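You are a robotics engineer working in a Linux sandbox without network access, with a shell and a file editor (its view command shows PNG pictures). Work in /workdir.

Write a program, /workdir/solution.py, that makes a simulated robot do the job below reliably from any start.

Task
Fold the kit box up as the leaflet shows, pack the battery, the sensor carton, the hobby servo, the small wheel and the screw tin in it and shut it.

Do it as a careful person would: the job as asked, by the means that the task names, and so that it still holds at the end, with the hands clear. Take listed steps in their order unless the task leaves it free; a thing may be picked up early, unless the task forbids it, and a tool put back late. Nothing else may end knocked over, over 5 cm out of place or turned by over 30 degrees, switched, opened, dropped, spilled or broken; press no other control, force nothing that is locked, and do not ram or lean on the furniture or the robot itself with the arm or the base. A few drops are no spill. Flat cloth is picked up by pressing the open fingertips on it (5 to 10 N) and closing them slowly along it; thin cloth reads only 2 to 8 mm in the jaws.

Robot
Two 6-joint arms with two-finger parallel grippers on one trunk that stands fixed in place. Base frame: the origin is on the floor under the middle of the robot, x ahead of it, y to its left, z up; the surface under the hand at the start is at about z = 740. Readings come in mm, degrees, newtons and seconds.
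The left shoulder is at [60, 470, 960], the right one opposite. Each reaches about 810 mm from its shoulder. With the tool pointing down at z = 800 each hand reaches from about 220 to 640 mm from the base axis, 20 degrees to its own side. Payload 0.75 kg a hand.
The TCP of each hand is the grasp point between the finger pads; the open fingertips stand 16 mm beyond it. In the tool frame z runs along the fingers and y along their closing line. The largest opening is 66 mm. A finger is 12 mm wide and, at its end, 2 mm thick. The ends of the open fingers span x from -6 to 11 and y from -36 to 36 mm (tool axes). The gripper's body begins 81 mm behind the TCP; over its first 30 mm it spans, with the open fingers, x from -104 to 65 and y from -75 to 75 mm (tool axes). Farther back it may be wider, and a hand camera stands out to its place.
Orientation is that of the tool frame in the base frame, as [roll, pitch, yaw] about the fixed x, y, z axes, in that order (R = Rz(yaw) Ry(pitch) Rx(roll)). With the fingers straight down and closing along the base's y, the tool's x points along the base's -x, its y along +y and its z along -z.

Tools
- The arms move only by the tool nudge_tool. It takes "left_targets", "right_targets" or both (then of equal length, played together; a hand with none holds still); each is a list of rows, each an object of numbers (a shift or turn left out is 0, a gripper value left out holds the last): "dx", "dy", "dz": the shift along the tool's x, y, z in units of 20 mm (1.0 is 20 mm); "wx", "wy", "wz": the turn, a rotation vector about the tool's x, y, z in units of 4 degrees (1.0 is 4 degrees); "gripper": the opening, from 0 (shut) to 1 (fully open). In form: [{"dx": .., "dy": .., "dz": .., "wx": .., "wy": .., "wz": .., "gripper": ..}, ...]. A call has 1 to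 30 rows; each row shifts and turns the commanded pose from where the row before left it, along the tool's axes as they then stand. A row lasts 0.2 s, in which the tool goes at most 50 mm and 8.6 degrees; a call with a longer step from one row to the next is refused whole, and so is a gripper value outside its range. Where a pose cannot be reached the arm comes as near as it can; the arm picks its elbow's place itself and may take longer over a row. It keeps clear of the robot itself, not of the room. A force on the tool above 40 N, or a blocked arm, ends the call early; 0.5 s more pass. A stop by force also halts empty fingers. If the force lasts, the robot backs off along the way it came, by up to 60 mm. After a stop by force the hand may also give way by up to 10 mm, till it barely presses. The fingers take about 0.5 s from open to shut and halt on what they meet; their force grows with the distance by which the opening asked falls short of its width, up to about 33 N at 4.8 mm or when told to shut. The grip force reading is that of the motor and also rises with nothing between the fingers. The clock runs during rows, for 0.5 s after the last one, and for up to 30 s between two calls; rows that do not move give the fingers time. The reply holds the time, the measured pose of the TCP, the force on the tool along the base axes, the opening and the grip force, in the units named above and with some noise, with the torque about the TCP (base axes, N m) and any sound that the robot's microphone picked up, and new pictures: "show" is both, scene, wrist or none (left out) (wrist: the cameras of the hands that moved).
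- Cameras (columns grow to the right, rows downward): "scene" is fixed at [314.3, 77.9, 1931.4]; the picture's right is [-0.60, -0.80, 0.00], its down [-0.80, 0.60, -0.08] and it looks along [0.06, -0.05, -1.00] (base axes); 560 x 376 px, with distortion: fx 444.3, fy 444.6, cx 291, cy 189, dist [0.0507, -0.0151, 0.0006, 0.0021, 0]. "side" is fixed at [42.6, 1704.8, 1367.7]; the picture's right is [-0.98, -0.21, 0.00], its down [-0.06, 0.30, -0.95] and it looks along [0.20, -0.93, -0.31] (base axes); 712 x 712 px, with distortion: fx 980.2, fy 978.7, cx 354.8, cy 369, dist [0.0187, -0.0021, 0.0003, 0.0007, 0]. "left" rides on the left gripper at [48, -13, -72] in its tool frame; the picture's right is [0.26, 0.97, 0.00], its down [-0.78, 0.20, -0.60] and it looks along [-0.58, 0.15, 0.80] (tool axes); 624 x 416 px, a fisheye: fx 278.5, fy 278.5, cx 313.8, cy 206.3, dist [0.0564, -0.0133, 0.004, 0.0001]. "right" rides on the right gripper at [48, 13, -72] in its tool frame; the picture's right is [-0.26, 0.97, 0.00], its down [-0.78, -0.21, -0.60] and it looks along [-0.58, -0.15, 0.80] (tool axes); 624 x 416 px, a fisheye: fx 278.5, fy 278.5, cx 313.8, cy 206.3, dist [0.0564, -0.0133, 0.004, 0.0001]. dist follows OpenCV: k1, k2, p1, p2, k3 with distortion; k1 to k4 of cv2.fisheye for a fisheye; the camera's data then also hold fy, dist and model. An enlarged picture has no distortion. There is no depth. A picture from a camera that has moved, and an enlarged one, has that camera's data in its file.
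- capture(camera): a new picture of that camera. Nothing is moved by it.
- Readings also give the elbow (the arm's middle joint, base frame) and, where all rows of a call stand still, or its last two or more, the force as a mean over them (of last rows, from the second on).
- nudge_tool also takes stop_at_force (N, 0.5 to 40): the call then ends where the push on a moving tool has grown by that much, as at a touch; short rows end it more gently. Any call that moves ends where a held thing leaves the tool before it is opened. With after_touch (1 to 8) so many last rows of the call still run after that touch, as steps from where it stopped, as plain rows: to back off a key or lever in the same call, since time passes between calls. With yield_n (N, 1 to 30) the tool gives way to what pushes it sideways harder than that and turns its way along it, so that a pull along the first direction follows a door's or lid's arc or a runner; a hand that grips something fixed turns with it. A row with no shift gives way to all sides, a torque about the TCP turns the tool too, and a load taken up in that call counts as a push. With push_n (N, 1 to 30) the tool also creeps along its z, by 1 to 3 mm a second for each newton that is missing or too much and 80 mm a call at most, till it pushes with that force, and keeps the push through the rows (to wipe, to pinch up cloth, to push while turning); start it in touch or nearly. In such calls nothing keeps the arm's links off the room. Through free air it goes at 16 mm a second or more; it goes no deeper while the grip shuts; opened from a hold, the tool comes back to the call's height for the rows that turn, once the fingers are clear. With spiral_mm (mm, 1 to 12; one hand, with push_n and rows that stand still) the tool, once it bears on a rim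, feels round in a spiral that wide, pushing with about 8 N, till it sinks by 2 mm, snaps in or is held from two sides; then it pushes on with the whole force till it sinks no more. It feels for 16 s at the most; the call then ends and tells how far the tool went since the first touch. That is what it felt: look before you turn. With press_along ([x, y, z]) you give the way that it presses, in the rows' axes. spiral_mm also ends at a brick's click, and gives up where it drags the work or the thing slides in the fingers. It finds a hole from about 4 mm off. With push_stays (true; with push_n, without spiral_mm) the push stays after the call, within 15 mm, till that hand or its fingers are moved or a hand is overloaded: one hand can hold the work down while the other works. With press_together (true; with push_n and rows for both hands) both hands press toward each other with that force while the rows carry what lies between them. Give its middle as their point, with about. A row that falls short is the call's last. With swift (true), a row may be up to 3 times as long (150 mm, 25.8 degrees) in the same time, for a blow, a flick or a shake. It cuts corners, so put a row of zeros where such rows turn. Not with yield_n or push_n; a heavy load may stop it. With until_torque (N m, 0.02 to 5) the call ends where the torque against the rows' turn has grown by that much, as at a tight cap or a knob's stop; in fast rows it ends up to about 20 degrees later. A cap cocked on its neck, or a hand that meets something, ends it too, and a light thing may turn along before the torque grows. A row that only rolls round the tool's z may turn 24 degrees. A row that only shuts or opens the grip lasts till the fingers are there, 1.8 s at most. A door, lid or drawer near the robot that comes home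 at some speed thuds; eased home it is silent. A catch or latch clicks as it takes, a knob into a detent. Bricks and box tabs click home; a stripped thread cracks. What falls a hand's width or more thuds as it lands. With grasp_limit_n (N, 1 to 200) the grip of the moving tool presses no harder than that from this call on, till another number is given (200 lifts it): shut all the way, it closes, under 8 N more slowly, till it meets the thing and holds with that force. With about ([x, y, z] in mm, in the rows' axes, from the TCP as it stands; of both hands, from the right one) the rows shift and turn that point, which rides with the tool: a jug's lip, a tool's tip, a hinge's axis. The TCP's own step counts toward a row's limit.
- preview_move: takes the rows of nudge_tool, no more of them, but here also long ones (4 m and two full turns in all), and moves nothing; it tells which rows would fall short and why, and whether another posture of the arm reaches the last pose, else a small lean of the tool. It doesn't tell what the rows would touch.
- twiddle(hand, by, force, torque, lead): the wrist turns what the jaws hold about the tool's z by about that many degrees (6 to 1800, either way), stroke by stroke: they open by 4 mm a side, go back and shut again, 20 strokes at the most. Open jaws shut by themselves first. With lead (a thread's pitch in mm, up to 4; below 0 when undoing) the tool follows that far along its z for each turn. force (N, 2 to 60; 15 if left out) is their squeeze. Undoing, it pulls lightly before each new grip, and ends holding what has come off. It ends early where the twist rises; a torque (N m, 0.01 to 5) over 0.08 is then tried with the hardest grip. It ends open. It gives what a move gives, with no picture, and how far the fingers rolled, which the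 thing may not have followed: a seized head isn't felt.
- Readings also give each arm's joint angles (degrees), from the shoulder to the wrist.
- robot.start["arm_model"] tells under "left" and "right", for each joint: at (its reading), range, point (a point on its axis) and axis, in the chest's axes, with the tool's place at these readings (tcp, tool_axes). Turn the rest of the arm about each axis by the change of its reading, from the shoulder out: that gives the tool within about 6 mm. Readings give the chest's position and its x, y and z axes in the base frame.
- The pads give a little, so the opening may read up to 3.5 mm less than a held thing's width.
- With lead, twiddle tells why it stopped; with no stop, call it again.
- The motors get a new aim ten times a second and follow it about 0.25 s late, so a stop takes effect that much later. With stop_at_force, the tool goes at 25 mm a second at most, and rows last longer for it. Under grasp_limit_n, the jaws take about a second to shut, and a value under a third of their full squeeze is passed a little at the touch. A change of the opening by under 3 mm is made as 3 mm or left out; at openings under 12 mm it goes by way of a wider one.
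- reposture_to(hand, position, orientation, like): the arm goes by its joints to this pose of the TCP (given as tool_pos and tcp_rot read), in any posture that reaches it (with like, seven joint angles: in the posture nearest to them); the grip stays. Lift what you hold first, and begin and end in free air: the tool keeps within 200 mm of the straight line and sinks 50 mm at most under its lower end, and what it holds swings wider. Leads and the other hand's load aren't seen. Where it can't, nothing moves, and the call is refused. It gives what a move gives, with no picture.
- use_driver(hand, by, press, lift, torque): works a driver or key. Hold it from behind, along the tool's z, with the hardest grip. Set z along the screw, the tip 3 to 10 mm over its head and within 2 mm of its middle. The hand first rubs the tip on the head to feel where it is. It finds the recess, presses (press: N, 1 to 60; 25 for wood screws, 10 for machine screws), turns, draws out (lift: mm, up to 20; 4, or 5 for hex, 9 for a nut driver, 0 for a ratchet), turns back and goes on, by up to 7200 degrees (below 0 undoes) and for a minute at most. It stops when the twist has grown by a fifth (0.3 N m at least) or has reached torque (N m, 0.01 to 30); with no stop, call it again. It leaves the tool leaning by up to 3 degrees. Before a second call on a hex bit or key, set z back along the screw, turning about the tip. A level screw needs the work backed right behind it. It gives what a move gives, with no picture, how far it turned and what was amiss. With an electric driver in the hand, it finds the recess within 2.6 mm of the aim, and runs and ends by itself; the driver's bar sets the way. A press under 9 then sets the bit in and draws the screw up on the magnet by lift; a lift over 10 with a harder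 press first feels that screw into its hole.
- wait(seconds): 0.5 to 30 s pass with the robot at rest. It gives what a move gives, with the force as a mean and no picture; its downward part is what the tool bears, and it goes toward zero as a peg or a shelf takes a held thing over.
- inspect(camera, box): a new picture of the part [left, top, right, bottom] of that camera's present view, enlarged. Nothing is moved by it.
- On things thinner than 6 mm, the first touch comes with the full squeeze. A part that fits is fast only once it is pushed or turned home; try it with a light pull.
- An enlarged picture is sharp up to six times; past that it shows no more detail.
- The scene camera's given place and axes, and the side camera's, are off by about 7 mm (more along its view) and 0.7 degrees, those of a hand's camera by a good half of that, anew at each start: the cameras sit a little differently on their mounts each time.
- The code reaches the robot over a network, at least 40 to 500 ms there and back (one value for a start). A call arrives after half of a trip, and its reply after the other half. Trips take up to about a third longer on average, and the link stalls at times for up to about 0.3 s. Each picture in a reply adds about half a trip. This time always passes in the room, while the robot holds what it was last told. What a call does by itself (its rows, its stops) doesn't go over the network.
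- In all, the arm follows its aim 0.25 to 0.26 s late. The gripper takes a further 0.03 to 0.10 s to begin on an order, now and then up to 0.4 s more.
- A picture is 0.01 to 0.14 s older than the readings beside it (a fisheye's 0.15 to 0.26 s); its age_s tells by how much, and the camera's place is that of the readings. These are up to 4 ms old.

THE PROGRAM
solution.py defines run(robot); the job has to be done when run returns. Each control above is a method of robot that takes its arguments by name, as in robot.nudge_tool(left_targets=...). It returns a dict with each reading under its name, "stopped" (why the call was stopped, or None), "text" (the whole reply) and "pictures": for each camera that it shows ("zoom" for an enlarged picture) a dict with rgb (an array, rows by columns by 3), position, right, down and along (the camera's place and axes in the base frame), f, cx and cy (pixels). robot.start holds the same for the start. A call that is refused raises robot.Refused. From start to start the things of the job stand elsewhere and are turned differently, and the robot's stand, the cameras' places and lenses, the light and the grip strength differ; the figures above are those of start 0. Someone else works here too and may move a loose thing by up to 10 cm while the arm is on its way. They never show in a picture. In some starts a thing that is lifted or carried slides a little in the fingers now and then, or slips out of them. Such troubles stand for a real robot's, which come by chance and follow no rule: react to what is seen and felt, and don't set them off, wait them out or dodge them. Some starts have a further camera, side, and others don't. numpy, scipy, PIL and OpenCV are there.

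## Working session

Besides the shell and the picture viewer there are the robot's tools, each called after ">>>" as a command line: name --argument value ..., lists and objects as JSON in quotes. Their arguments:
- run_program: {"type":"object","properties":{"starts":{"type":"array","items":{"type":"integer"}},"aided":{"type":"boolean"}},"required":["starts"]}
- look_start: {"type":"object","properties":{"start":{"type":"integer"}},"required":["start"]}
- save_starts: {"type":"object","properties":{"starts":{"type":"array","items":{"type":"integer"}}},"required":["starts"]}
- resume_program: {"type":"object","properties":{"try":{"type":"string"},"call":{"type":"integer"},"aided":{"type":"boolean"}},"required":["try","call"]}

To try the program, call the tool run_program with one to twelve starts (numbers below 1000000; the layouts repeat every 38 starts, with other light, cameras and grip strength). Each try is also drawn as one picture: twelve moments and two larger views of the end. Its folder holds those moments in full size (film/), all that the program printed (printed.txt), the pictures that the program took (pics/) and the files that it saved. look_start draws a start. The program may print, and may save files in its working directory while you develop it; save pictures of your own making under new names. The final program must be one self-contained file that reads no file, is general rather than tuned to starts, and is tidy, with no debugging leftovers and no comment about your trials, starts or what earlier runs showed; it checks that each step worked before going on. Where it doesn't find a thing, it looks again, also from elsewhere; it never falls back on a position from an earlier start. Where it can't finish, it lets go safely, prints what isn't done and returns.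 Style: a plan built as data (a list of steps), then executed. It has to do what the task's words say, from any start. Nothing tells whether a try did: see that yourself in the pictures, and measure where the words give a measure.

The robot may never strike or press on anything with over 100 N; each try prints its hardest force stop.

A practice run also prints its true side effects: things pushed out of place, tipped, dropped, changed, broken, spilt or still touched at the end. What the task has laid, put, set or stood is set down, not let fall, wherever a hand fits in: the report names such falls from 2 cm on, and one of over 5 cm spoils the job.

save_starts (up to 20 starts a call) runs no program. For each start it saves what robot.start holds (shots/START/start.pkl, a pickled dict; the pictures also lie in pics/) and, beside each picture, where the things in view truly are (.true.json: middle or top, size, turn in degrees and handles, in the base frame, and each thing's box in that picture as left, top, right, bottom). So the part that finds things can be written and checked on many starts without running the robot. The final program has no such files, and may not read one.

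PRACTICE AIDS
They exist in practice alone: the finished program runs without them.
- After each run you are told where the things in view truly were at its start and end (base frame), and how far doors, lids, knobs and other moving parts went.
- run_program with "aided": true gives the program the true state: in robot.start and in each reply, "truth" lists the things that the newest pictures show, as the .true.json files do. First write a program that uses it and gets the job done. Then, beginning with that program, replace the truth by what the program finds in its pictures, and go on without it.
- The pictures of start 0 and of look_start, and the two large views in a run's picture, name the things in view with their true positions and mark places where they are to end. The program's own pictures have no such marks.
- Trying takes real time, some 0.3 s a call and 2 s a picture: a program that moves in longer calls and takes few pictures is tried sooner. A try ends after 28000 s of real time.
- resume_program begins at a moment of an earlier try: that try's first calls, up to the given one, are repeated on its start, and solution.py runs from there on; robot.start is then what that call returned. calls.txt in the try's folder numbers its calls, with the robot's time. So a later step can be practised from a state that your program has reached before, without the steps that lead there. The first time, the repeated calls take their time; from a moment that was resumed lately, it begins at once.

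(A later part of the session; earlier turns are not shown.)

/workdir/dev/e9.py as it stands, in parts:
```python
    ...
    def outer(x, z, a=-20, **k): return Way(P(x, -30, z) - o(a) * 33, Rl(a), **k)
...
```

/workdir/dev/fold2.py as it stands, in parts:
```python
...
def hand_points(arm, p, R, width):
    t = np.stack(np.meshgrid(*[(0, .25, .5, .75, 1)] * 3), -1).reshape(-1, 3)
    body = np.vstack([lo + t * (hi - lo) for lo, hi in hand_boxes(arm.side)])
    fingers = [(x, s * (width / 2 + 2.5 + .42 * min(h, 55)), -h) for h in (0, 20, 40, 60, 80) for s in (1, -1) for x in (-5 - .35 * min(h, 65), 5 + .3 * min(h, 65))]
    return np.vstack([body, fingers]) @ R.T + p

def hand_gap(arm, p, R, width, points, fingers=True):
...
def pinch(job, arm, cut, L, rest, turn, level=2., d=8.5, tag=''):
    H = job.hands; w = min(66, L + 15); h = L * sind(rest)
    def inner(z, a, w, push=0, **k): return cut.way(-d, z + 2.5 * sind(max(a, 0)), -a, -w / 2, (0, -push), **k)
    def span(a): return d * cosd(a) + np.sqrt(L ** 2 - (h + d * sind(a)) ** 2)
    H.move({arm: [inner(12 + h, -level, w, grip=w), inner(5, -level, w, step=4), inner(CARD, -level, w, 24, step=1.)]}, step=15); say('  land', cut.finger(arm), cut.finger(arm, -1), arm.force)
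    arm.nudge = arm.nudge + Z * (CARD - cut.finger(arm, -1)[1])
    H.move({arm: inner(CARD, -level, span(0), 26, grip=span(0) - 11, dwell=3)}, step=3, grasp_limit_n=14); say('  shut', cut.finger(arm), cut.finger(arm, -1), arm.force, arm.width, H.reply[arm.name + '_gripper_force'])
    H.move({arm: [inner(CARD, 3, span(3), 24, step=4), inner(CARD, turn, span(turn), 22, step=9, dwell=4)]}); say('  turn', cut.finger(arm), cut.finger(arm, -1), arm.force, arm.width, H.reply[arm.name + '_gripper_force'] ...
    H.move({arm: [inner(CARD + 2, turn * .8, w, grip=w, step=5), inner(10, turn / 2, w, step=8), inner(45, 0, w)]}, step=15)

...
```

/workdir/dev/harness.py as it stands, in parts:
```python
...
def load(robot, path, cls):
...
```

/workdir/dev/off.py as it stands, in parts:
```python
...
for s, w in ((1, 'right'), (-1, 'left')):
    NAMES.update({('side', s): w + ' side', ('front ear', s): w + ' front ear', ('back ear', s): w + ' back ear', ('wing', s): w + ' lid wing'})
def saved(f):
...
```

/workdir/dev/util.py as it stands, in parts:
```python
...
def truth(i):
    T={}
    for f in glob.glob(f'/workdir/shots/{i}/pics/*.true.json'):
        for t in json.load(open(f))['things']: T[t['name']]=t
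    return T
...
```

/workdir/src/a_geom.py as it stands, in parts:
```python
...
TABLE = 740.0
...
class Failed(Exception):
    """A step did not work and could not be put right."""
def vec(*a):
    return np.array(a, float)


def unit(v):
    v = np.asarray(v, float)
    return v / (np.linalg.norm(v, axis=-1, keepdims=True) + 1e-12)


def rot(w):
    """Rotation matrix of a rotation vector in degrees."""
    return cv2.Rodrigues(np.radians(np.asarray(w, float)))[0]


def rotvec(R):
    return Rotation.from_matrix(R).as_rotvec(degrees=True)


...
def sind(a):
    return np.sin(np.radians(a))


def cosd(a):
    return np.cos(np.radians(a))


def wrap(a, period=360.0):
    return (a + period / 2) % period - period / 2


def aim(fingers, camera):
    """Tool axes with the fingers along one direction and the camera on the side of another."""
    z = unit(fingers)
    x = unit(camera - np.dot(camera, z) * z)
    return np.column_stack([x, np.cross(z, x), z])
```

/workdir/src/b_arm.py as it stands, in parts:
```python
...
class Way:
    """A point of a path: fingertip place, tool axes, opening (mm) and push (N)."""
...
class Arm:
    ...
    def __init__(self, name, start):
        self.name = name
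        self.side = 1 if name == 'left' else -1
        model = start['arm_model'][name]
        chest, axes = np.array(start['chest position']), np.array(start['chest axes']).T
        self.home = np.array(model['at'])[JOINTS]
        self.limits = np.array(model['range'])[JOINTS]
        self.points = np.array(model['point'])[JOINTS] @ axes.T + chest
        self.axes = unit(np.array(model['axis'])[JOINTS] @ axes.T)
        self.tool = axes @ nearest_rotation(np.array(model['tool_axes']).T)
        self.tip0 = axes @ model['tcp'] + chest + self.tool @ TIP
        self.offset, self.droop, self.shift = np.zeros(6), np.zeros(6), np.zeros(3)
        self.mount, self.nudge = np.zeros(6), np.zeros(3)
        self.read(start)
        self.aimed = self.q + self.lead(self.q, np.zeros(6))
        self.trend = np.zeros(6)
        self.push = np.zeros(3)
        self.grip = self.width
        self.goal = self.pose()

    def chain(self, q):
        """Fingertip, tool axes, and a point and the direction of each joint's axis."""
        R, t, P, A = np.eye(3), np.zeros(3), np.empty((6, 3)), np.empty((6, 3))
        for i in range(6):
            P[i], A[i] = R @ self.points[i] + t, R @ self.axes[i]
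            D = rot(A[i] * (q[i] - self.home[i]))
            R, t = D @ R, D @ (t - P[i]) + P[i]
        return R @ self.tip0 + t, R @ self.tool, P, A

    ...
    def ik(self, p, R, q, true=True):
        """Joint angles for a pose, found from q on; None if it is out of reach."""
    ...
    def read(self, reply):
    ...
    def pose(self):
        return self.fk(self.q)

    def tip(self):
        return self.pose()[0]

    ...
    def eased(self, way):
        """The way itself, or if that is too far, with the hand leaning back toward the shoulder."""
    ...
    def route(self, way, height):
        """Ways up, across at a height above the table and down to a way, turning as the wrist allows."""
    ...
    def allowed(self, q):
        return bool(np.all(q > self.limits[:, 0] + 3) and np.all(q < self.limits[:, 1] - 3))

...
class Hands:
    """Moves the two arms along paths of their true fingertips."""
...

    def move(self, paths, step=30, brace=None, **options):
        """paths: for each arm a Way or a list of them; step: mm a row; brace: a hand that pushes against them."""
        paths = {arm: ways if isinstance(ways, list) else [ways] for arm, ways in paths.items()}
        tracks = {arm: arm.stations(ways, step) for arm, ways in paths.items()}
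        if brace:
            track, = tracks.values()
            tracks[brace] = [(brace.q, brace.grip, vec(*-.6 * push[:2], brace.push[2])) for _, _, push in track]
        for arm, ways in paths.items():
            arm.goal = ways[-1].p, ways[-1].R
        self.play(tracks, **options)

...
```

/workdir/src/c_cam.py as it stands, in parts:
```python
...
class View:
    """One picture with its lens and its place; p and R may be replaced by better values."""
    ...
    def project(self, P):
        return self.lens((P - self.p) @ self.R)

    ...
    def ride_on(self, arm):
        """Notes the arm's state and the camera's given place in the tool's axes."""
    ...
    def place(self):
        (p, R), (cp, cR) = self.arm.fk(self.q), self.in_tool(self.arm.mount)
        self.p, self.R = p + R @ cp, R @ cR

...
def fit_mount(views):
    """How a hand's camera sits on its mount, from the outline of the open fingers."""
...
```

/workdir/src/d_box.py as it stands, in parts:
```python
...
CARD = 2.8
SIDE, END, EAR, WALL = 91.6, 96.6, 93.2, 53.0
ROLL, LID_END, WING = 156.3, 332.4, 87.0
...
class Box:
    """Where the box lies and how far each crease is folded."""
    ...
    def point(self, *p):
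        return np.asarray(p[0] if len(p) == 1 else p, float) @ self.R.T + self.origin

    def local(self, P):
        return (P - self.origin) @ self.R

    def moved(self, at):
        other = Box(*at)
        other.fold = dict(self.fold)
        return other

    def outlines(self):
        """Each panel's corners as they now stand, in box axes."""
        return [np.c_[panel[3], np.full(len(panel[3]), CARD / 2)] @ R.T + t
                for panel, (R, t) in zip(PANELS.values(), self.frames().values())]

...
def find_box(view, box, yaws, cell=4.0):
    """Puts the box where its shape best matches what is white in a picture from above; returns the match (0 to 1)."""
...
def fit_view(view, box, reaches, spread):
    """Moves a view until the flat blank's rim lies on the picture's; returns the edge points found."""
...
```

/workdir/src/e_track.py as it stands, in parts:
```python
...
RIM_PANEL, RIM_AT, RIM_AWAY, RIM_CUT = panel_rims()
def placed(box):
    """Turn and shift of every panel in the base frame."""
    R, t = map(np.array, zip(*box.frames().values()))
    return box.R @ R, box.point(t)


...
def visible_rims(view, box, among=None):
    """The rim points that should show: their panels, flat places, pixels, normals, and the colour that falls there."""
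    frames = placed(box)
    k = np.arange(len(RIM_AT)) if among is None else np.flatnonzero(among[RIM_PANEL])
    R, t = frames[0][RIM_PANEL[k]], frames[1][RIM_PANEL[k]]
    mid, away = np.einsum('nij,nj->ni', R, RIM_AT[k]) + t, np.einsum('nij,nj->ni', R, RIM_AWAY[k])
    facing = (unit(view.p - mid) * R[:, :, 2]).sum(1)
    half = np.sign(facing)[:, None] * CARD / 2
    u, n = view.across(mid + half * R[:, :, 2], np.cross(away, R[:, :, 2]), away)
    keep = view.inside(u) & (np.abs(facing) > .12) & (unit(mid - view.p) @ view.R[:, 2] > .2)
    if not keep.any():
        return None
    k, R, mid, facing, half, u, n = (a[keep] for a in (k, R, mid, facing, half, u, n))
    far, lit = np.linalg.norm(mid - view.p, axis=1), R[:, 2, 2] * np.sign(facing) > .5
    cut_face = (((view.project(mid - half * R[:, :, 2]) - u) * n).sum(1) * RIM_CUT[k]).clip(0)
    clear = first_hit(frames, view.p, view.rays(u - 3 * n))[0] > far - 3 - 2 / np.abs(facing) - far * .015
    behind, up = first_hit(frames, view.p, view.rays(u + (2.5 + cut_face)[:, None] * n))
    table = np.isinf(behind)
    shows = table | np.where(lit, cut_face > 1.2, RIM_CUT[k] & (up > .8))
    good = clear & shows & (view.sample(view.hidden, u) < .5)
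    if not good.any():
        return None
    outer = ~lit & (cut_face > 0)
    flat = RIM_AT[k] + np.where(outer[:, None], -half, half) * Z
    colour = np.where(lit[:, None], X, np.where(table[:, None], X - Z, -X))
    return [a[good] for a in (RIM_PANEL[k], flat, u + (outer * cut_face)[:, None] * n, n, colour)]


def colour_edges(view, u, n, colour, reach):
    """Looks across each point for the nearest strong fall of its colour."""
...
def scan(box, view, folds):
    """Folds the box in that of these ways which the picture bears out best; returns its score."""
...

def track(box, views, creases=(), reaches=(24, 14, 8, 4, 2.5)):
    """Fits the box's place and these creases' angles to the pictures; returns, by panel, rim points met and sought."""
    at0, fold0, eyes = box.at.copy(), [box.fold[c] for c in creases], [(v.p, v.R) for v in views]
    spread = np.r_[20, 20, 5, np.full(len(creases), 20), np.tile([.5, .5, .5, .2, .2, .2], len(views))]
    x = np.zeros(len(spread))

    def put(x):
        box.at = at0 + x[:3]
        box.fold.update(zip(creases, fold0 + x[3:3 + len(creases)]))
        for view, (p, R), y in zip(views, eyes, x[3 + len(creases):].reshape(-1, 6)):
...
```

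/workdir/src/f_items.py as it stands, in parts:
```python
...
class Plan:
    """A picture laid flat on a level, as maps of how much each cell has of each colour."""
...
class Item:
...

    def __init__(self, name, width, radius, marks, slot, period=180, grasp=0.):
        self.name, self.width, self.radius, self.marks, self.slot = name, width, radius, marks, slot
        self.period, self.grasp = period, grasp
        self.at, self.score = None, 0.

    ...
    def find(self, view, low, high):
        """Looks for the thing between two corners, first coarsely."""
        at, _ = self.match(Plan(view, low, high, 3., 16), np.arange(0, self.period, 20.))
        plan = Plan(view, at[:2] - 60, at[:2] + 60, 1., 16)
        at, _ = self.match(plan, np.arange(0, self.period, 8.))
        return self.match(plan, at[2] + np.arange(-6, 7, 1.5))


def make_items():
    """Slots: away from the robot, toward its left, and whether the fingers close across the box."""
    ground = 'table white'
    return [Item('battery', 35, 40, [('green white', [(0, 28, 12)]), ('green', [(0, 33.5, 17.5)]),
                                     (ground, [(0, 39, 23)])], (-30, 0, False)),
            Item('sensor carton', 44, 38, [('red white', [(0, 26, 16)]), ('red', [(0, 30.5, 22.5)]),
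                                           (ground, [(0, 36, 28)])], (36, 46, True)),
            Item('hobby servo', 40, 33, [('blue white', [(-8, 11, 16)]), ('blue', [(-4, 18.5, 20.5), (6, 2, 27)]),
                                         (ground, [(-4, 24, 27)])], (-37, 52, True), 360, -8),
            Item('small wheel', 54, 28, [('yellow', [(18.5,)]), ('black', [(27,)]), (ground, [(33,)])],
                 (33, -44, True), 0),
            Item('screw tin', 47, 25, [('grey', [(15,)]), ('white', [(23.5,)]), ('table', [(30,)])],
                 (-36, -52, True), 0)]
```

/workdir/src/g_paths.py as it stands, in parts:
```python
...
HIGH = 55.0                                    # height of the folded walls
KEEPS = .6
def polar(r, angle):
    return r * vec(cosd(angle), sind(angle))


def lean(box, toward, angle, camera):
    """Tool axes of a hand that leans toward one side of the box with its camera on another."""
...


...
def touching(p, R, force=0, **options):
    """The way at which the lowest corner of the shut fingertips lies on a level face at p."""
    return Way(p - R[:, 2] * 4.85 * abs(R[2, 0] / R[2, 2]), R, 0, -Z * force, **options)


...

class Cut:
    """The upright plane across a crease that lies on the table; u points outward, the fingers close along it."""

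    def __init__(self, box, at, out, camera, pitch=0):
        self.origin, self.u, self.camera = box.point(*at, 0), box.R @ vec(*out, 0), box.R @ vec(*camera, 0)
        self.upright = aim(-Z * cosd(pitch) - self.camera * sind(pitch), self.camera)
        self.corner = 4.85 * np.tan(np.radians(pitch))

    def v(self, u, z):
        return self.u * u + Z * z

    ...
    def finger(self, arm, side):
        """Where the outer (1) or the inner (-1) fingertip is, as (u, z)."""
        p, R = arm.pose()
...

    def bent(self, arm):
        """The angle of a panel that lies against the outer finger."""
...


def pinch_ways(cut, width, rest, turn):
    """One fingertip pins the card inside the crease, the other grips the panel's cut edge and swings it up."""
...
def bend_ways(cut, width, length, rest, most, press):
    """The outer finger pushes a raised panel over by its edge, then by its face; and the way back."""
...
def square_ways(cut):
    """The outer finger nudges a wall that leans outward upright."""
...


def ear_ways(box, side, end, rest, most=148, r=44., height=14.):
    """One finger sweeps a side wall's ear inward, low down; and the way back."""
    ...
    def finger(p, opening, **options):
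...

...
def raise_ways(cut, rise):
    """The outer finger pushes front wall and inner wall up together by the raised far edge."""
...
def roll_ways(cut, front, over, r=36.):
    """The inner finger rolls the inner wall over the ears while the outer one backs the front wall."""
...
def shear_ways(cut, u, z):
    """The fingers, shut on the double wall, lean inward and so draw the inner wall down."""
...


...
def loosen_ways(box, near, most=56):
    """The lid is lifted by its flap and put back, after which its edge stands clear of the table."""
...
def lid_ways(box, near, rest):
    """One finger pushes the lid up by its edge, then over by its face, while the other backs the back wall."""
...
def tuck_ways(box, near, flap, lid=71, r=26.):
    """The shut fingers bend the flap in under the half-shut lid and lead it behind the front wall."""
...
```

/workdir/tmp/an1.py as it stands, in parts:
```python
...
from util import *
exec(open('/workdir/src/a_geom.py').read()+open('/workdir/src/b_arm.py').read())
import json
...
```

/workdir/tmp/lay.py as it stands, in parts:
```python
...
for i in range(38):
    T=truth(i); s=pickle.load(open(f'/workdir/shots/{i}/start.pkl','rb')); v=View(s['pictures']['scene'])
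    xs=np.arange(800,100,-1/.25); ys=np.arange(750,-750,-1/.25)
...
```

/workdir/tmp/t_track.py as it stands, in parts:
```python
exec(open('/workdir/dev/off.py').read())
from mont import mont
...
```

```bash
cd /workdir && python3 - <<'E'
p='/workdir/src/e_track.py'; s=open(p).read()
s=s.replace('"""The rim points that should show: their panels, flat places, pixels, normals, and the colour that falls there."""','"""The rim points that should show: numbers, flat places, pixels, normals, and the colour that falls there."""')
s=s.replace("for a in (RIM_PANEL[k], flat,","for a in (k, flat,")
s=s[:s.index('def track(')]+'''def track(box, view, creases=(), reaches=(24, 14, 8, 4, 2.5)):
    """Fits the box's place and these creases to a picture; returns the share of rim met, across or along the box."""
    at0, fold0, p0, R0 = box.at.copy(), [box.fold[c] for c in creases], view.p, view.R
    spread = np.r_[20, 20, 5, .5, .5, .5, .2, .2, .2, np.full(len(creases), 20)]
    x = np.zeros(len(spread))

    def edges(x):
        box.at, view.p, view.R = at0 + x[:3], p0 + x[3:6], rot(x[6:9]) @ R0
        box.fold.update(zip(creases, fold0 + x[9:]))
        R, t = (a[RIM_PANEL[k]] for a in placed(box))
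        return ((view.project(np.einsum('nij,nj->ni', R, flat) + t) - u) * n).sum(1)

    for reach in reaches:
        rims = visible_rims(view, box)
        if not rims:
            return 0
        k, flat, guess, n, colour = rims
        good, u = colour_edges(view, guess, n, colour, reach)
        x = least_squares(lambda x: np.r_[edges(x)[good] / max(.7, reach / 5), 3 * x / spread], x,
                          loss='cauchy', x_scale=np.minimum(spread, 1), max_nfev=8).x
        met = good & (np.abs(edges(x)) < 2)
    across = np.abs(RIM_AWAY[k, 0]) > .7
    return min((met[kind].sum() + 3) / (kind.sum() + 6) for kind in (across, ~across))
'''
open(p,'w').write(s)
p='/workdir/src/g_paths.py'; s=open(p).read()
s=s.replace("return Way(p - R[:, 2] * 4.85 * abs(R[2, 0] / R[2, 2]), R, 0, -Z * force, **options)","return Way(p + R[:, 0] * 4.85 * np.clip(R[2, 0] / .2, -1, 1), R, 0, -Z * force, **options)")
open(p,'w').write(s)
p='/workdir/src/f_items.py'; s=open(p).read()
s=s.replace("def __init__(self, name, width, radius, marks, slot, period=180, grasp=0.):","def __init__(self, name, width, radius, marks, slot, period=180, grasp=0., sure=.5):")
s=s.replace("self.period, self.grasp = period, grasp","self.period, self.grasp, self.sure = period, grasp, sure")
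s=s.replace("(-36, -52, True), 0)]","(-36, -52, True), 0, sure=.8)]")
open(p,'w').write(s)
E
cat > src/h_job.py <<'E'


# ---------------------------------------------------------------- the job

NEAR, FAR = 1, -1
FRONT, BACK = -1, 1
GRIP_HEIGHT = 4.5                              # of the fingertips over what a thing stands on
TOP = ((-150, -700), (900, 750))               # corners of the region in which things are looked for


def distance_to(points, hull):
    """How far points lie outside the convex hull of other points, seen from above."""
    hull = cv2.convexHull(np.float32(hull)[:, :2].copy())
    return -np.array([cv2.pointPolygonTest(hull, (float(p[0]), float(p[1])), True) for p in points])


def footprint(box):
    return box.point(np.vstack(box.outlines()))


def between(box, at, n):
    """The box at n + 1 even steps from where it is to another place."""
    way = np.r_[at[:2] - box.at[:2], wrap(at[2] - box.at[2])]
    return [box.moved(box.at + t * way) for t in np.linspace(0, 1, n + 1)]


class Job:
    """The steps. Each begins by looking at how things stand, so that it can be done again after a mishap."""

    def __init__(self, robot):
        self.hands = Hands(robot)
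        self.items = {item.name: item for item in make_items()}
        self.box = Box(0, 0, 0)
        self.holds = {}                        # where a hand is pinning the box down
        self.scene = None                      # the scene camera's corrected place and axes
        self.table = None                      # which cells of TOP were seen to be bare table
        self.near = 1                          # the sign of the box's x on the robot's side
        self.front, self.rear = self.hands.arms
        self.work_x = 0.

    # -- moving and looking

    def move(self, arm, ways, height=None, **options):
        """Plays ways with one hand, braced by the other if that holds the box; with a height, travels there first."""
        ways = ways if isinstance(ways, list) else [ways]
        self.holds.pop(arm, None)
        if height is not None:
            ways = arm.route(ways[0], height) + ways[1:]
        options.setdefault('brace', next(iter(self.holds), None) if any(w.push[:2].any() for w in ways) else None)
        self.hands.move({arm: ways}, **options)

    def view(self, arm, way=None, height=110):
        """A picture from a hand's camera, taken at a way."""
        if way is None:
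            return View(self.hands.call('capture', camera=arm.name)['pictures'][arm.name]).ride_on(arm)
        self.move(arm, arm.eased(Way(way.p, way.R, OPENING, dwell=1)), height, show='wrist')
        return View(self.hands.reply['pictures'][arm.name]).ride_on(arm)

    def vantage(self, y, z=130, tilt=20, camera=None):
        """A way from which a hand at one end of the box looks along it."""
        return Way(self.box.point(0, y, z), lean(self.box, (0, np.sign(y)), tilt, camera or (0, np.sign(y))))

    def look(self, arm, way=None, creases=(), folds=None, height=110):
        """Finds the box and the angles of some creases anew; returns how well the best of the folds fits."""
        view = self.view(arm, way, height)
        eye, tried = (view.p, view.R), []
        for shift in ((0, 0), (22, 0), (-22, 0), (0, 22), (0, -22)):
            box, score = self.box.moved(self.box.at + (*shift, 0)), 0
            view.p, view.R = eye
            share = track(box, view, creases)
            if folds:
                score = scan(box, view, folds)
                share = track(box, view, creases, (6, 4, 2.5))
            tried.append((share, score, box))
            if share > .65:
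                break
        share, score, box = max(tried, key=lambda t: t[0])
        if share < .5:
            raise Failed('the box is not where it was')
        self.box.at, self.box.fold = box.at, box.fold
        return score

    def gauge(self, arm, name, angles, ways, others=()):
        """Measures a crease from the first of these ways that shows it well."""
        for way in ways:
            if self.look(arm, way, (name, *others), [{name: a} for a in angles], 80) >= 8:
                return self.box.fold[name]
        raise Failed('a panel cannot be made out')

    def overview(self):
        """Takes both hands aside for a picture from the scene camera."""
        self.holds.clear()
        for arm in self.hands.arms:
            self.hands.swing(arm, vec(150, arm.side * 230, 1030), aim(-Z, -Y * arm.side), arm.home)
        view = View(self.hands.call('capture', camera='scene')['pictures']['scene'])
        view.p, view.R = self.scene or (view.p, view.R)
        return view

    def hold(self, arm, at, R, force=22):
        """Pins the box down at a point with the shut fingertips."""
        if self.holds.get(arm) == at:
            return
        p = self.box.point(at)
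        self.move(arm, [touching(p + Z * 60, R), touching(p + Z * 6, R, step=25), touching(p, R, force, step=1.5)], 100)
        if abs(arm.tip()[2] - arm.goal[0][2]) > 7:
            raise Failed('the %s hand did not land on the box' % arm.name)
        self.holds[arm] = at

    def hold_floor(self, arm, y):
        end = FRONT if arm is self.front else BACK
        self.hold(arm, (0, y, CARD), lean(self.box, (0, end), 20, (0, -end)))

    def let_go(self):
        """Opens what is gripped and lifts both hands clear."""
        self.holds.clear()
        for arm in self.hands.arms:
            for _ in range(2):
                p, R = arm.pose()
                grip = min(OPENING, arm.width + 14) if arm.width > 1.5 else 0
                try:
                    if p[2] < TABLE + 140:
                        self.move(arm, [Way(p + Z, R, grip, step=.5, dwell=2), Way(p + Z * 30, R, step=8),
                                        arm.eased(Way(vec(*p[:2], TABLE + 150), R))])
                    break
                except Failed:
                    continue

    def find_again(self):
        """Looks for the box all over the table."""
        if self.scene is None:
            return
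        view = self.overview()
        box = self.box.moved(self.box.at)
        if find_box(view, box, box.at[2] + np.arange(-40, 41, 2.)) > .4 and np.linalg.norm(box.at - self.box.at) > 14:
            self.box.at = box.at

    # -- finding things

    def survey(self):
        """Finds the blank, calibrates both arms against it, and finds the things."""
        self.hands.arms[0].forget(), self.hands.arms[1].forget()
        scene = self.overview()
        if find_box(scene, self.box, np.arange(0, 360, 2.)) < .45:
            raise Failed('the blank is not in sight')
        self.calibrate()
        fit_view(scene, self.box, (8, 5, 3, 2), (8, .8))
        self.scene = scene.p, scene.R
        self.near = 1 if cosd(self.box.at[2]) < 0 else -1
        self.front, self.rear = self.hands.arms[::self.near]
        self.work_x = np.clip(self.box.point(0, 83, 0)[0], 372, 410)
        self.search(list(self.items.values()), scene)

    def calibrate(self):
        hands, box, sights = self.hands, self.box, []
        middle = vec(385, np.clip(box.point(0, 83, 0)[1], -40, 40), TABLE)
        for arm in hands.arms:
            hands.swing(arm, vec(330, arm.side * 250, 960), aim(-Z, -X), arm.home)
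        for x, y, z, turn, ahead, aside in ((-10, 130, 190, -20, 0, 0), (30, 150, 110, -80, -10, 0),
                                            (-40, 190, 70, -80, 0, -15), (-60, 170, 90, -20, 15, -10),
                                            (20, 170, 70, 40, -15, 5), (-20, 150, 90, 80, 0, 5)):
            hands.move({arm: Way(middle + vec(x, arm.side * y, z),
                                 aim(vec(sind(ahead), arm.side * sind(aside), -1), rot(Z * arm.side * turn) @ -X),
                                 OPENING, dwell=1) for arm in hands.arms}, show='wrist')
            first = not sights
            for arm in hands.arms:
                view = View(hands.reply['pictures'][arm.name]).ride_on(arm)
                if first:
                    arm.mount = fit_mount([view])
                tried = []
                for shift in ((0, 0), (25, 0), (-25, 0), (0, 25), (0, -25))[:5 if first else 1]:
                    view.place()
                    view.p = view.p + (*shift, 0)
                    tried.append(fit_view(view, box, (30, 20, 12, 6, 3, 2), (15, 4)))
                sights.append(max(tried, key=lambda sight: sight.count))
            if first:
                calibrate(box, sights)
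        for arm in hands.arms:
            arm.mount = fit_mount([sight.view for sight in sights if sight.view.arm is arm])
        seen = [sight for sight in sights if sight.count >= 35]
        if len(seen) < len(sights) - 2 or calibrate(box, seen) > 1.3:
            raise Failed('the pictures of the blank do not agree')

    def search(self, items, scene):
        """Looks for things all over the table: with the scene camera, then with the hands' from several places."""
        def scour(view):
            for item in items:
                at, score = item.find(view, *TOP)
                if score > max(item.score, item.sure):
                    item.at, item.score = at, score
            bare = Plan(view, *TOP, 10., 0).maps['table'] > .6
            self.table = bare if self.table is None else self.table | bare

        for item in items:
            item.score = 0.
        scour(scene)
        for x, y, turn in ((300, 380, 0), (330, 300, 60), (400, 420, -50), (400, 200, 0)):
            ways = {arm: Way(vec(x, arm.side * y, 990), aim(-Z, rot(Z * arm.side * turn) @ -X), OPENING, dwell=1)
                    for arm in self.hands.arms}
            self.hands.move({arm: arm.route(way, 150) for arm, way in ways.items()}, show='wrist')
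            for arm in self.hands.arms:
                scour(View(self.hands.reply['pictures'][arm.name]).ride_on(arm))
            if all(item.score for item in items):
                return

    def nearest(self, p):
        return self.hands.left if p[1] > 0 else self.hands.right

    def spot(self, item):
        """Looks closely at where a thing was, and all over the table if it is not there. Returns the hand for it."""
        for _ in range(2):
            if item.at is not None:
                arm = self.nearest(item.at)
                out = vec(*(item.at - arm.points[1])[:2], 0)
                over = vec(*item.at[:2], TABLE) - unit(out) * max(0, np.linalg.norm(out) - 540)
                for height, turn in ((110, 0), (190, 80)):
                    view = self.view(arm, Way(over + Z * height, aim(-Z, rot(Z * turn) @ -out)))
                    at, score = item.find(view, item.at[:2] - 160, item.at[:2] + 160)
                    if score > max(.6, item.sure):
                        item.at = at
                        return arm
            self.search([item], self.overview())
        raise Failed('the %s is not in sight' % item.name)

    # -- handling things

    def free_place(self, item, arm, keep_out):
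        """The nearest bare place for a thing within easy reach, outside some outlines."""
        bare = cv2.erode(np.uint8(self.table), np.ones((2 * int((item.radius + 10) / 10) + 1,) * 2, np.uint8))
        places = np.argwhere(bare) * 10. + TOP[0]
        places = places[np.abs(np.linalg.norm(places - arm.points[1][:2], axis=1) - 380) < 170]
        places = places[(places[:, 0] > self.work_x - 150) & (places[:, 1] * arm.side > 0)]
        for other in self.items.values():
            if other is not item and other.at is not None:
                places = places[np.linalg.norm(places - other.at[:2], axis=1) > item.radius + other.radius + 22]
        for outline, margin in keep_out:
            places = places[distance_to(places, outline) > item.radius + margin + 12]
        if not len(places):
            raise Failed('there is no room for the ' + item.name)
        return vec(*places[np.linalg.norm(places - item.at[:2], axis=1).argmin()], TABLE)

    def rake(self, item, arm, to):
        """Draws a thing that is too far off for an upright hand nearer, with the fingertips on its top."""
        p, to = vec(*item.at[:2], TABLE + 20), to + Z * 20
        R = arm.eased(Way(p + Z * 25, aim(-Z, arm.points[1] - p))).R
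        pull = unit(to - p) * 4 - Z * 9
        end = touching(to, R)
        self.move(arm, [arm.eased(touching(p - unit(p - to) * 30 + Z * 60, R)), touching(p + Z * 20, R, step=15),
                        touching(p + Z * 5, R, step=8), touching(p, R, 9, step=1.5, dwell=1),
                        Way(end.p, R, push=pull, step=10), Way(end.p + Z * 40, R, step=8)], 100)
        item.at[:2] = to[:2]

    def grip_axes(self, item, arm):
        """Tool axes for taking a thing: across it, or for a round one where the fingers have most room."""
        inward = unit(vec(*(arm.points[1] - item.at)[:2], 0))
        if item.period:
            along = rot(Z * item.at[2]) @ X
            return aim(-Z, along * np.sign(along @ inward + 1e-9))

        def room(R):
            tips = item.at[:2] + np.outer((1, -1), R[:2, 1]) * (item.width / 2 + 14)
            gaps = [np.linalg.norm(tips - other.at[:2], axis=1).min() - other.radius
                    for other in self.items.values() if other is not item and other.at is not None]
            return min(20, distance_to(tips, footprint(self.box)).min(), *gaps)
        return max((aim(-Z, rot(Z * turn) @ inward) for turn in (0, 30, -30, 60, -60, 90)), key=room)

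    def grasp(self, item):
        """Takes a thing; returns the hand and the thing's middle on its underside in tool axes."""
        arm = self.spot(item)
        if np.linalg.norm((item.at - arm.points[1])[:2]) > 592:
            self.rake(item, arm, self.free_place(item, arm, [(footprint(self.box), 15)]))
            arm = self.spot(item)
        for _ in range(3):
            was, R = item.at, self.grip_axes(item, arm)
            view = self.view(arm, Way(vec(*was[:2], TABLE + 65), R), 65)
            at, score = item.find(view, was[:2] - 150, was[:2] + 150)
            if score < max(.6, item.sure):
                raise Failed('the %s is no longer where it was' % item.name)
            item.at = at
            if np.linalg.norm((at - was)[:2]) < 12:
                break
        R = self.grip_axes(item, arm) if item.period else R
        middle = vec(*item.at[:2], TABLE)
        p = middle + rot(Z * item.at[2]) @ X * item.grasp + Z * GRIP_HEIGHT
        self.move(arm, [Way(p + Z * 30, R, min(OPENING, item.width + 22)), Way(p, R, step=8)], step=20)
        if arm.tip()[2] - p[2] > 6:
            raise Failed('a finger came down on the ' + item.name)
        self.move(arm, Way(p, R, 0, dwell=5), grasp_limit_n=25)
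        if abs(arm.width + 1.5 - item.width) > 5:
            raise Failed('the %s is not properly in the fingers' % item.name)
        return arm, R.T @ (middle - p)

    def carry(self, item, arm, offset, to, R, before_setting_down=None):
        """Carries a gripped thing low, rising only to pass over the box, and sets it down."""
        (p0, R0), p1 = arm.pose(), to - R @ offset
        turn, steps = rotvec(R @ R0.T), np.linspace(0, 1, 9)
        path = p0 + np.outer(steps, p1 - p0)
        heights = np.interp(distance_to(path, footprint(self.box)) - item.radius, (25, 90), (HIGH + 23, 36))
        try:
            self.move(arm, [Way(p0 + Z * 12, R0, step=6)] + [
                arm.eased(Way(vec(*p[:2], TABLE + h), rot(turn * t) @ R0)) for p, h, t in zip(path, heights, steps)], step=25)
            if before_setting_down:
                to, R = before_setting_down()
                p1 = to - R @ offset
            self.move(arm, [arm.eased(Way(vec(*p1[:2], TABLE + heights[-1]), R)), Way(p1 + Z * 10, R, step=12),
                            Way(p1 - Z, R, push=-3 * Z, step=3)])
            if abs(arm.width + 1.5 - item.width) > 6:
                raise Failed('the %s slipped from the fingers' % item.name)
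        except Failed:
            item.at[:2] = arm.tip()[:2]
            self.put_back(arm, p0, R0, item)
            raise
        self.move(arm, [Way(p1, R, min(OPENING, item.width + 10), dwell=3), Way(p1 + Z * 25, R, step=8),
                        arm.eased(Way(vec(*p1[:2], TABLE + 95), R))], step=20)
        item.at = vec(*to[:2], item.at[2])

    def put_back(self, arm, p, R, item):
        """Sets a thing that is still in the fingers down where it was taken."""
        if arm.width > item.width / 2:
            self.move(arm, [Way(p + Z * 30, R), Way(p, R, step=5)], HIGH + 23)
            item.at[:2] = p[:2]

    # -- the steps

    def work_place(self, y):
        return vec(self.work_x, self.near * y, 90 + 90 * self.near)

    def clear(self, y):
        """Moves the things that lie where the blank and the fingers will pass."""
        sweep = between(self.box, self.work_place(y), 4)
        keep_out = [(np.vstack([footprint(box) for box in sweep]), 4), (footprint(sweep[-1]), 22)]

        def in_the_way(item):
            return any(distance_to([item.at], outline)[0] < item.radius + margin for outline, margin in keep_out)

        for item in self.items.values():
            if item.at is not None and in_the_way(item):
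                arm = self.spot(item)
                if in_the_way(item):
                    arm, offset = self.grasp(item)
                    self.carry(item, arm, offset, self.free_place(item, arm, keep_out), arm.goal[1])

    def slide(self, y):
        """Drags the box with both hands until it lies square to the robot with its floor at this y."""
        box, goal = self.box, self.work_place(y)
        for _ in range(4):
            self.look(self.rear, self.vantage(250, 150, 10))
            shift, turn = np.linalg.norm((goal - box.at)[:2]), abs(wrap(goal[2] - box.at[2]))
            if shift < 12 and turn < 3:
                return
            self.hold_floor(self.front, -25)
            self.hold(self.rear, (0, 230, CARD), lean(box, (0, 1), 20, (0, 1)))
            sweep, paths = between(box, goal, 2 + int((shift + 4 * turn) / 9)), {}
            for arm in self.hands.arms:
                p, R = arm.goal
                P = [b.point(box.local(p)) for b in sweep]
                paths[arm] = [Way(a, b.R @ box.R.T @ R, push=7 * unit(d) - 22 * Z)
                              for a, b, d in zip(P, sweep, np.gradient(P, axis=0))]
                paths[arm].append(Way(P[-1], paths[arm][-1].R, push=-22 * Z, dwell=1))
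            box.at = goal.copy()
            self.hands.move(paths)
        raise Failed('the box does not follow the hands')

    def pinch(self, arm, cut, width, rest, turn):
        land, swing = pinch_ways(cut, width, rest, turn)
        self.move(arm, land, 60, step=15)
        error = CARD - cut.finger(arm, -1)[1]
        if abs(error) > 7:
            raise Failed('the finger did not land beside the crease')
        arm.nudge = arm.nudge + Z * error
        self.move(arm, swing, step=15, grasp_limit_n=14)

    def fold_panel(self, arm, pin, name, cut, size, most, press, least, ears=()):
        """Starts a panel's crease by pinching, then bends it to most, until it stays at least at an angle."""
        box = self.box
        for _ in range(8):
            ways = [cut().way(u, 105, 0, 0) for u in ((8, -55) if box.fold[name] < 50 else (-55, 8))]
            for way in ways:
                way.p = way.p + cut().camera * 20
            angle = self.gauge(arm, name, np.arange(0, 125, 4.), ways, ears if box.fold[name] > 50 else ())
            if angle >= least:
                return
            self.hold_floor(self.front if arm is self.rear else self.rear, pin)
            if angle < 16:
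                self.pinch(arm, cut(), size[0], max(0, angle), 32)
                box.fold[name] += 9
                continue
            bend, back = bend_ways(cut(), *size, angle, most - 3 * bool(press), press)
            self.move(arm, bend, 70)
            for _ in range(4):
                short = most - cut().bent(arm)
                if short < 1.5:
                    break
                last = bend[-1]
                last.p, last.step, last.dwell = last.p + cut().v(*polar(min(short, 8) * .66, most + 90)), 2, 3
                self.move(arm, last)
            self.hands.call('wait', seconds=6)
            self.move(arm, back)
            box.fold.update({name: KEEPS * most, **{ear: -40 for ear in ears}})
        raise Failed('the crease does not keep its fold')

    def fold_side(self, which):
        s = which * self.near
        self.fold_panel(self.front, 45, ('side', s),
                        lambda: Cut(self.box, (s * SIDE, -50), (s, 0), (0, -1), 12 if which == NEAR else 15),
                        (51.7, 186), 153, 8, 84, (('front ear', s), ('back ear', s)))

    def fold_wing(self, which):
        s = which * self.near
        self.fold_panel(self.rear, 180, ('wing', s),
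                        lambda: Cut(self.box, (s * WING, 278), (s, 0), (0, 1), 12 if which == NEAR else 15),
                        (44.4, 169), 160, 2, 94)

    def fold_flap(self):
        self.fold_panel(self.rear, 165, 'flap', lambda: Cut(self.box, (0, LID_END), (0, 1), (self.near, 0)),
                        (43.4, 163), 112, 0, 52)

    def fold_ear(self, end, which):
        box, s = self.box, which * self.near
        name = ('front ear' if end == FRONT else 'back ear', s)
        arm, holder, pin = (self.front, self.rear, 45) if end == FRONT else (self.rear, self.front, -25)
        for _ in range(3):
            ways = [self.vantage(end * 150), self.vantage(end * 190, 150)]
            angle = self.gauge(arm, name, np.arange(-72, 116, 5.), ways, [('side', s)] if end == FRONT else ())
            if angle > 80:
                return
            self.hold_floor(holder, pin)
            bend, back = ear_ways(box, s, end, angle)
            self.move(arm, bend, 80, step=20)
            self.hands.call('wait', seconds=5)
            self.move(arm, back, step=20)
            box.fold[name] = 87
        raise Failed('the ear does not stay in')

    def square_sides(self):
        """Sets both sides upright, so that the inner wall will pass between them."""
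        sides = ('side', 1), ('side', -1)
        for _ in range(3):
            self.look(self.front, self.vantage(-150), (*sides, ('front ear', 1), ('front ear', -1)))
            leaning = [s for _, s in sides if self.box.fold['side', s] < 87]
            if not leaning:
                return
            self.hold_floor(self.rear, 45)
            for s in leaning:
                self.move(self.front, square_ways(Cut(self.box, (s * SIDE, -55), (s, 0), (0, -1), 15)), 75, step=20)
                self.box.fold['side', s] = 90

    def front_cut(self, y=END):
        return Cut(self.box, (0, -y), (0, -1), (self.near, 0))

    def gauge_front(self):
        """Measures the front wall's angle and the sum of the two creases above it."""
        fold = self.box.fold
        if fold['front'] < 20:
            self.gauge(self.front, 'inner', np.arange(0, 50, 4.), [self.front_cut().way(70, 110, 0, 0)], ['front'])
        else:
            folds = [{'front': a, 'top': .2 * b + b * b / 800, 'inner': .8 * b - b * b / 800}
                     for a in range(20, 92, 5) for b in range(10, 181, 10)]
            self.look(self.front, self.front_cut().way(60, 130, 0, 0), ('front', 'inner'), folds, 130)
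        return fold['front'], fold['top'] + fold['inner']

    def raise_front(self):
        for _ in range(6):
            front, over = self.gauge_front()
            if front > 30:
                return
            self.hold_floor(self.rear, 65)
            if over < 9:
                self.pinch(self.front, self.front_cut(ROLL), 50.1, max(0, over), 40)
                self.box.fold['inner'] = 14
            else:
                self.move(self.front, raise_ways(self.front_cut(), 50 * sind(over) + 109 * sind(front)), 60, step=20)
                self.box.fold.update(front=46, top=4, inner=15)
        raise Failed('the front wall does not stay up')

    def lock_front(self):
        """Rolls the inner wall over the ears and presses the double wall until its tabs click into the floor."""
        box, arm, clicks = self.box, self.front, self.hands.clicks
        for _ in range(3):
            front, over = self.gauge_front()
            self.hold_floor(self.rear, 65)
            if front < 80 or over < 160:
                cut = self.front_cut()
                self.move(arm, roll_ways(cut, front, over), 130, step=15, grasp_limit_n=200)
                self.move(arm, shear_ways(cut, *cut.finger(arm, -1)))
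                p, R = arm.pose()
                self.move(arm, [Way(p, R, 40, dwell=2), Way(p + Z * 60, R)], step=15)
                box.fold.update(front=90, top=75, inner=105)
                front, over = self.gauge_front()
            for x in (0, 45, -45) if front >= 80 and over >= 160 else ():
                p, R = box.point(x, -89.5, HIGH + 1), lean(box, (0, 0), 0, (self.near, 0))
                self.move(arm, [Way(p + Z * 30, R, 0), Way(p + Z * 6, R, step=8, dwell=1), Way(p, R, push=-12 * Z, step=1.5),
                                Way(p, R, push=-24 * Z, dwell=5), Way(p + Z * 3, R, step=1), Way(p + Z * 30, R)], 80)
                if self.hands.clicks >= clicks + 2:
                    box.fold.update({'front': 90, 'top': 84, 'inner': 96, ('side', 1): 89, ('side', -1): 89,
                                     ('front ear', 1): 90, ('front ear', -1): 90})
                    self.look(arm, self.vantage(-150))
                    return
        raise Failed('the tabs did not click')

    def slot(self, item, arm):
        """Where a thing goes in the box, and the tool axes for setting it there."""
        away, left, across = item.slot
        camera = (0, -self.near * arm.side) if across else (self.near, 0)
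        return self.box.point(-self.near * away, 4.5 - self.near * left, CARD), lean(self.box, (0, 0), 0, camera)

    def pack(self, name):
        """One hand puts a thing in its place while the other watches the box."""
        item = self.items[name]
        if item.at is None:
            self.spot(item)
        for arm in self.hands.arms:
            if arm is not self.nearest(item.at) or arm in self.holds:
                self.look(arm, self.vantage(300 if arm is self.rear else -260, 150, 10))
        arm, offset = self.grasp(item)

        def slot_now():
            self.look(self.rear if arm is self.front else self.front)
            return self.slot(item, arm)

        self.carry(item, arm, offset, *self.slot(item, arm), slot_now)

    def gauge_lid(self):
        """Measures the back wall's and the lid's angles."""
        fold = self.box.fold
        if fold['back'] < 25:
            folds = [{'back': a * 2 / 3, 'lid': a / 3} for a in np.arange(0, 40, 1.5)]
            self.look(self.rear, self.vantage(340, 150, 10), ['back'], folds)
        else:
            folds = [{'back': a, 'lid': b} for a in range(10, 91, 5) for b in range(0, 91, 3)]
            self.look(self.front, self.vantage(-200, 200), ['back', 'lid'], folds, 220)
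        return fold['back'], fold['lid']

    def shut(self):
        """Brings the back wall and the lid over, tucks the flap in behind the front wall and presses the lid home."""
        box, front, rear = self.box, self.front, self.rear

        def hold_wall():
            self.hold(front, (0, -90, HIGH), lean(box, (0, -1), 35, (0, 1)), 24)

        self.look(front, self.vantage(-120, 140, 25, (0, 1)))
        rest = self.gauge_lid()
        for _ in range(2):
            if sum(rest) < 4:
                hold_wall()
                grasp, lift, back = loosen_ways(box, self.near)
                self.move(rear, grasp, 80, grasp_limit_n=10)
                self.move(rear, lift)
                self.hands.call('wait', seconds=6)
                self.move(rear, back)
                box.fold.update(back=4, lid=2)
                rest = self.gauge_lid()
        hold_wall()
        over, down = lid_ways(box, self.near, rest)
        box.fold.update(back=55, lid=35)
        self.move(rear, over, 110, step=20)

        tuck, (p, R) = tuck_ways(box, self.near, box.fold['flap']), front.pose()
        self.move(front, [Way(p + Z, R, step=.5), Way(p + box.R @ vec(0, -14, 6), R, step=6),
                          Way(box.point(0, -135, 85), R), Way(box.point(0, -150, 95), tuck[0].R)], step=20)
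        self.move(rear, down)
        self.move(front, tuck, step=15)
        (p, R), (q, S) = front.pose(), rear.pose()
        self.hands.move({rear: Way(q + box.R @ vec(0, -3, -11), S, push=box.R @ vec(0, -5, -8), step=2, dwell=2),
                         front: [Way(p, R, push=front.push, dwell=3), Way(p + box.R @ vec(0, -16, 3), R, step=3)]})

        p, R = box.point(0, -58, HIGH + 1), lean(box, (0, -1), 15, (self.near, 0))
        self.move(front, [Way(box.point(0, -100, 100), R), Way(p + Z * 44, R), Way(p + Z * 24, R, step=10),
                          Way(p, R, push=-3 * Z, step=4), Way(p, R, push=-16 * Z, dwell=4)], step=15)
        if front.tip()[2] - p[2] > 10:
            raise Failed('the flap is not behind the front wall')
        self.hands.call('wait', seconds=8)
        q, S = rear.pose()
        self.move(rear, [Way(q + box.R @ vec(0, 4, 4), S, step=2), Way(q + box.R @ vec(0, 30, 80), S, step=15),
                         self.vantage(250, 150)])
        box.fold.update(back=90, lid=89, flap=90)
        if self.gauge_lid()[1] < 84:
            raise Failed('the lid does not stay down')


PLAN = [('find the blank and the things', Job.survey),
        ('make room around the blank', Job.clear, 50),
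        ('slide the blank between the hands', Job.slide, 50),
        ('fold up the near side', Job.fold_side, NEAR),
        ('fold up the far side', Job.fold_side, FAR),
        ('fold in the far front ear', Job.fold_ear, FRONT, FAR),
        ('fold in the near front ear', Job.fold_ear, FRONT, NEAR),
        ('set the sides upright', Job.square_sides),
        ('fold up the front wall', Job.raise_front),
        ('fold down the inner wall', Job.lock_front),
        ('fold in the far back ear', Job.fold_ear, BACK, FAR),
        ('fold in the near back ear', Job.fold_ear, BACK, NEAR),
        ('slide the lid between the hands', Job.slide, 140),
        ('fold up the near wing', Job.fold_wing, NEAR),
        ('fold up the far wing', Job.fold_wing, FAR),
        ('fold up the flap', Job.fold_flap),
        ('slide the box between the hands', Job.slide, 10),
        *[('pack the ' + item.name, Job.pack, item.name) for item in make_items()],
        ('shut the lid', Job.shut)]
TRIES = 4


def attempt(job, label, step, *arguments):
    """Does one step; after a mishap, lets go, finds the box again and tries anew."""
    for tried in range(TRIES):
        try:
            if tried:
                job.find_again()
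            step(job, *arguments)
            return True
        except (Failed, job.hands.robot.Refused) as trouble:
            print('Trouble trying to %s: %s' % (label, trouble))
            job.let_go()
    return False


def run(robot):
    job = Job(robot)
    for done, step in enumerate(PLAN):
        if not attempt(job, *step):
            print('Not done: ' + '; '.join(label for label, *_ in PLAN[done:]))
            return
    job.let_go()
    print('The box is folded, packed and shut.')
E
python3 - <<'E'
p='/workdir/src/b_arm.py'; s=open(p).read()
s=s.replace('''        self.offset, self.droop, self.shift = np.zeros(6), np.zeros(6), np.zeros(3)
        self.mount, self.nudge = np.zeros(6), np.zeros(3)
        self.read(start)''','''        self.forget()
        self.read(start)''')
s=s.replace('''    def chain(self, q):''','''    def forget(self):
        """Drops the calibration."""
        self.offset, self.droop, self.shift = np.zeros(6), np.zeros(6), np.zeros(3)
        self.mount, self.nudge = np.zeros(6), np.zeros(3)

    def chain(self, q):''')
s=s.replace("def move(self, paths, step=30, brace=None","def move(self, paths, step=35, brace=None")
open(p,'w').write(s)
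E
cat > dev/fake.py <<'E'
# kinematic check of the whole plan on the 38 layouts: reach, joint limits, gaps between the hands, hands vs items
exec(open('/workdir/dev/off.py').read())
for f in sorted(glob.glob('/workdir/src/[g-h]_*.py')): exec(open(f).read())
src = open('/workdir/dev/fold2.py').read(); exec(src[:src.index('class Cut')])
import traceback
def links(arm, q):
    p, R, P, A = arm.chain(q); return np.vstack([P[2] + np.outer(np.linspace(0, 1, 8), P[4] - P[2])]), p, R
class FakeHands(Hands):
    def __init__(s, robot): super().__init__(robot); s.worst = {}; s.tag = ''; s.t = 0; s.job = None
    def note(s, key, v, lim):
        if v < lim: k = (s.tag, key); s.worst[k] = min(s.worst.get(k, 1e9), v)
    def call(s, tool, **k):
        s.t += k.get('seconds', 0) + .5
    def swing(s, arm, p, R, like):
        q = arm.ik(p, R, like)
        if q is None or not arm.allowed(q): raise Failed('swing')
        arm.q = q; arm.goal = p, R; arm.push = np.zeros(3); s.t += 3
    def play(s, tracks, **k):
        n = max(map(len, tracks.values())); s.t += n * .2 + .9 * np.ceil(n / 30)
        for i in range(n):
            for arm, tr in tracks.items():
                arm.q, arm.grip, arm.push = tr[min(i, len(tr) - 1)]; arm.width = arm.grip
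                if arm.grip == 0 and s.job.gripped.get(arm): arm.width = s.job.gripped[arm]
                elif arm.grip: s.job.gripped.pop(arm, None)
                s.note(arm.name + ' q5', arm.q[4], 12); s.note(arm.name + ' q3', arm.q[2], 24)
            if i % 2 and i < n - 1: continue
            (fa, pa, Ra), (fb, pb, Rb) = links(s.left, s.left.q), links(s.right, s.right.q)
            if np.linalg.norm(pa - pb) < 450:
                A = hand_points(s.left, pa, Ra, s.left.width); B = hand_points(s.right, pb, Rb, s.right.width)
                s.note('gap', min(hand_gap(s.left, pa, Ra, s.left.width, B), hand_gap(s.right, pb, Rb, s.right.width, A), hand_gap(s.left, pa, Ra, 0, fb, False) - 25, hand_gap(s.right, pb, Rb, 0, fa, False) - 25), 30)
            for arm in tracks:
                p, R = arm.pose()
                if p[2] < TABLE + 26:
                    for it in s.job.items.values():
                        if it.name not in s.tag and 'room' not in s.tag and 'pack' not in s.tag and 'shut' not in s.tag: s.note('item ' + it.name, min(np.linalg.norm((p + e * R[:, 1] * arm.width / 2 - it.at)[:2]) for e in (1, -1)) - it.radius, 10)
class FakeJob(Job):
    def __init__(s, robot, T):
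        super().__init__(robot); s.hands = FakeHands(robot); s.hands.job = s; s.T = T; s.gripped = {}; s.log = []
    def view(s, arm, way=None, height=110):
        if way is not None: s.move(arm, arm.eased(Way(way.p, way.R, OPENING, dwell=1)), height)
    def look(s, arm, way=None, creases=(), folds=None, height=110):
        s.view(arm, way, height); return 20
    def survey(s):
        b = s.T['kit box']; s.box.at = vec(*b['centre'][:2], b['yaw'])
        s.near = 1 if cosd(s.box.at[2]) < 0 else -1; s.front, s.rear = s.hands.arms[::s.near]; s.work_x = np.clip(s.box.point(0, 83, 0)[0], 372, 410)
        s.table = Plan(View(s.hands.robot.start['pictures']['scene']), *TOP, 10., 0).maps['table'] > .6
        xs = np.flatnonzero(s.table[:, 20:-20].sum(1) > 12); s.table[xs[0]:xs[0] + 38, 8:-12] = True; s.log.append('x %d edge %d' % (s.work_x, xs[0] * 10 - 150))
        for n, it in s.items.items():
            t = s.T[n]; it.at = vec(*t['centre'][:2], t['yaw'] + 90 * (n == 'hobby servo')); it.find = lambda *a, it=it: (it.at.copy(), 1.)
        s.hands.move({arm: arm.route(Way(vec(300, arm.side * 380, 990), aim(-Z, -X), OPENING), 150) for arm in s.hands.arms})
    def free_place(s, item, arm, k):
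        p = super().free_place(item, arm, k); s.log.append('%s %s->%s' % (item.name.split()[-1], item.at[:2].astype(int), p[:2].astype(int))); return p
    def move(s, arm, ways, height=None, **k):
        if k.get('grasp_limit_n') == 25: s.gripped[arm] = s.cur.width - 1
        if isinstance(ways, list) and any(abs(w.push[2] + 24) < .1 for w in ways) and 'inner' in s.hands.tag: s.hands.clicks += 2
        super().move(arm, ways, height, **k)
    def grasp(s, item): s.cur = item; return super().grasp(item)
class R_: Refused = KeyError
for i in ([int(a) for a in sys.argv[1:]] or range(38)):
    r = R_(); r.start = pickle.load(open(f'/workdir/shots/{i}/start.pkl', 'rb')); job = FakeJob(r, util.truth(i)); times = []
    try:
        for label, step, *args in PLAN:
            job.hands.tag = label; t = job.hands.t; getattr(job, step.__name__)(*args); times.append(int(job.hands.t - t))
    except Failed as e: print(i, 'FAILED', label, e, [l.lineno for l in traceback.extract_tb(e.__traceback__)])
    print(i, '%ds' % job.hands.t, '; '.join(job.log), '||', '; '.join('%s: %s %.0f' % (*k, v) for k, v in job.hands.worst.items()), flush=True)
    if len(sys.argv) == 2: print(times)
E
time python3 dev/fake.py 0
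```

```text
0 679s x 408 edge 220 || fold up the near side: gap 9; fold up the far side: gap 0; fold in the far front ear: gap 30; fold down the inner wall: gap 24; fold in the far back ear: gap 23; fold up the near wing: gap 1; fold up the far wing: gap 0; fold up the far wing: right q5 11; fold up the flap: gap 26; slide the box between the hands: gap 20
[2, 0, 3, 58, 47, 18, 17, 1, 37, 33, 34, 17, 11, 52, 48, 52, 19, 31, 22, 24, 23, 23, 95]
real	0m5.087s
user	0m4.636s
sys	0m0.192s
```

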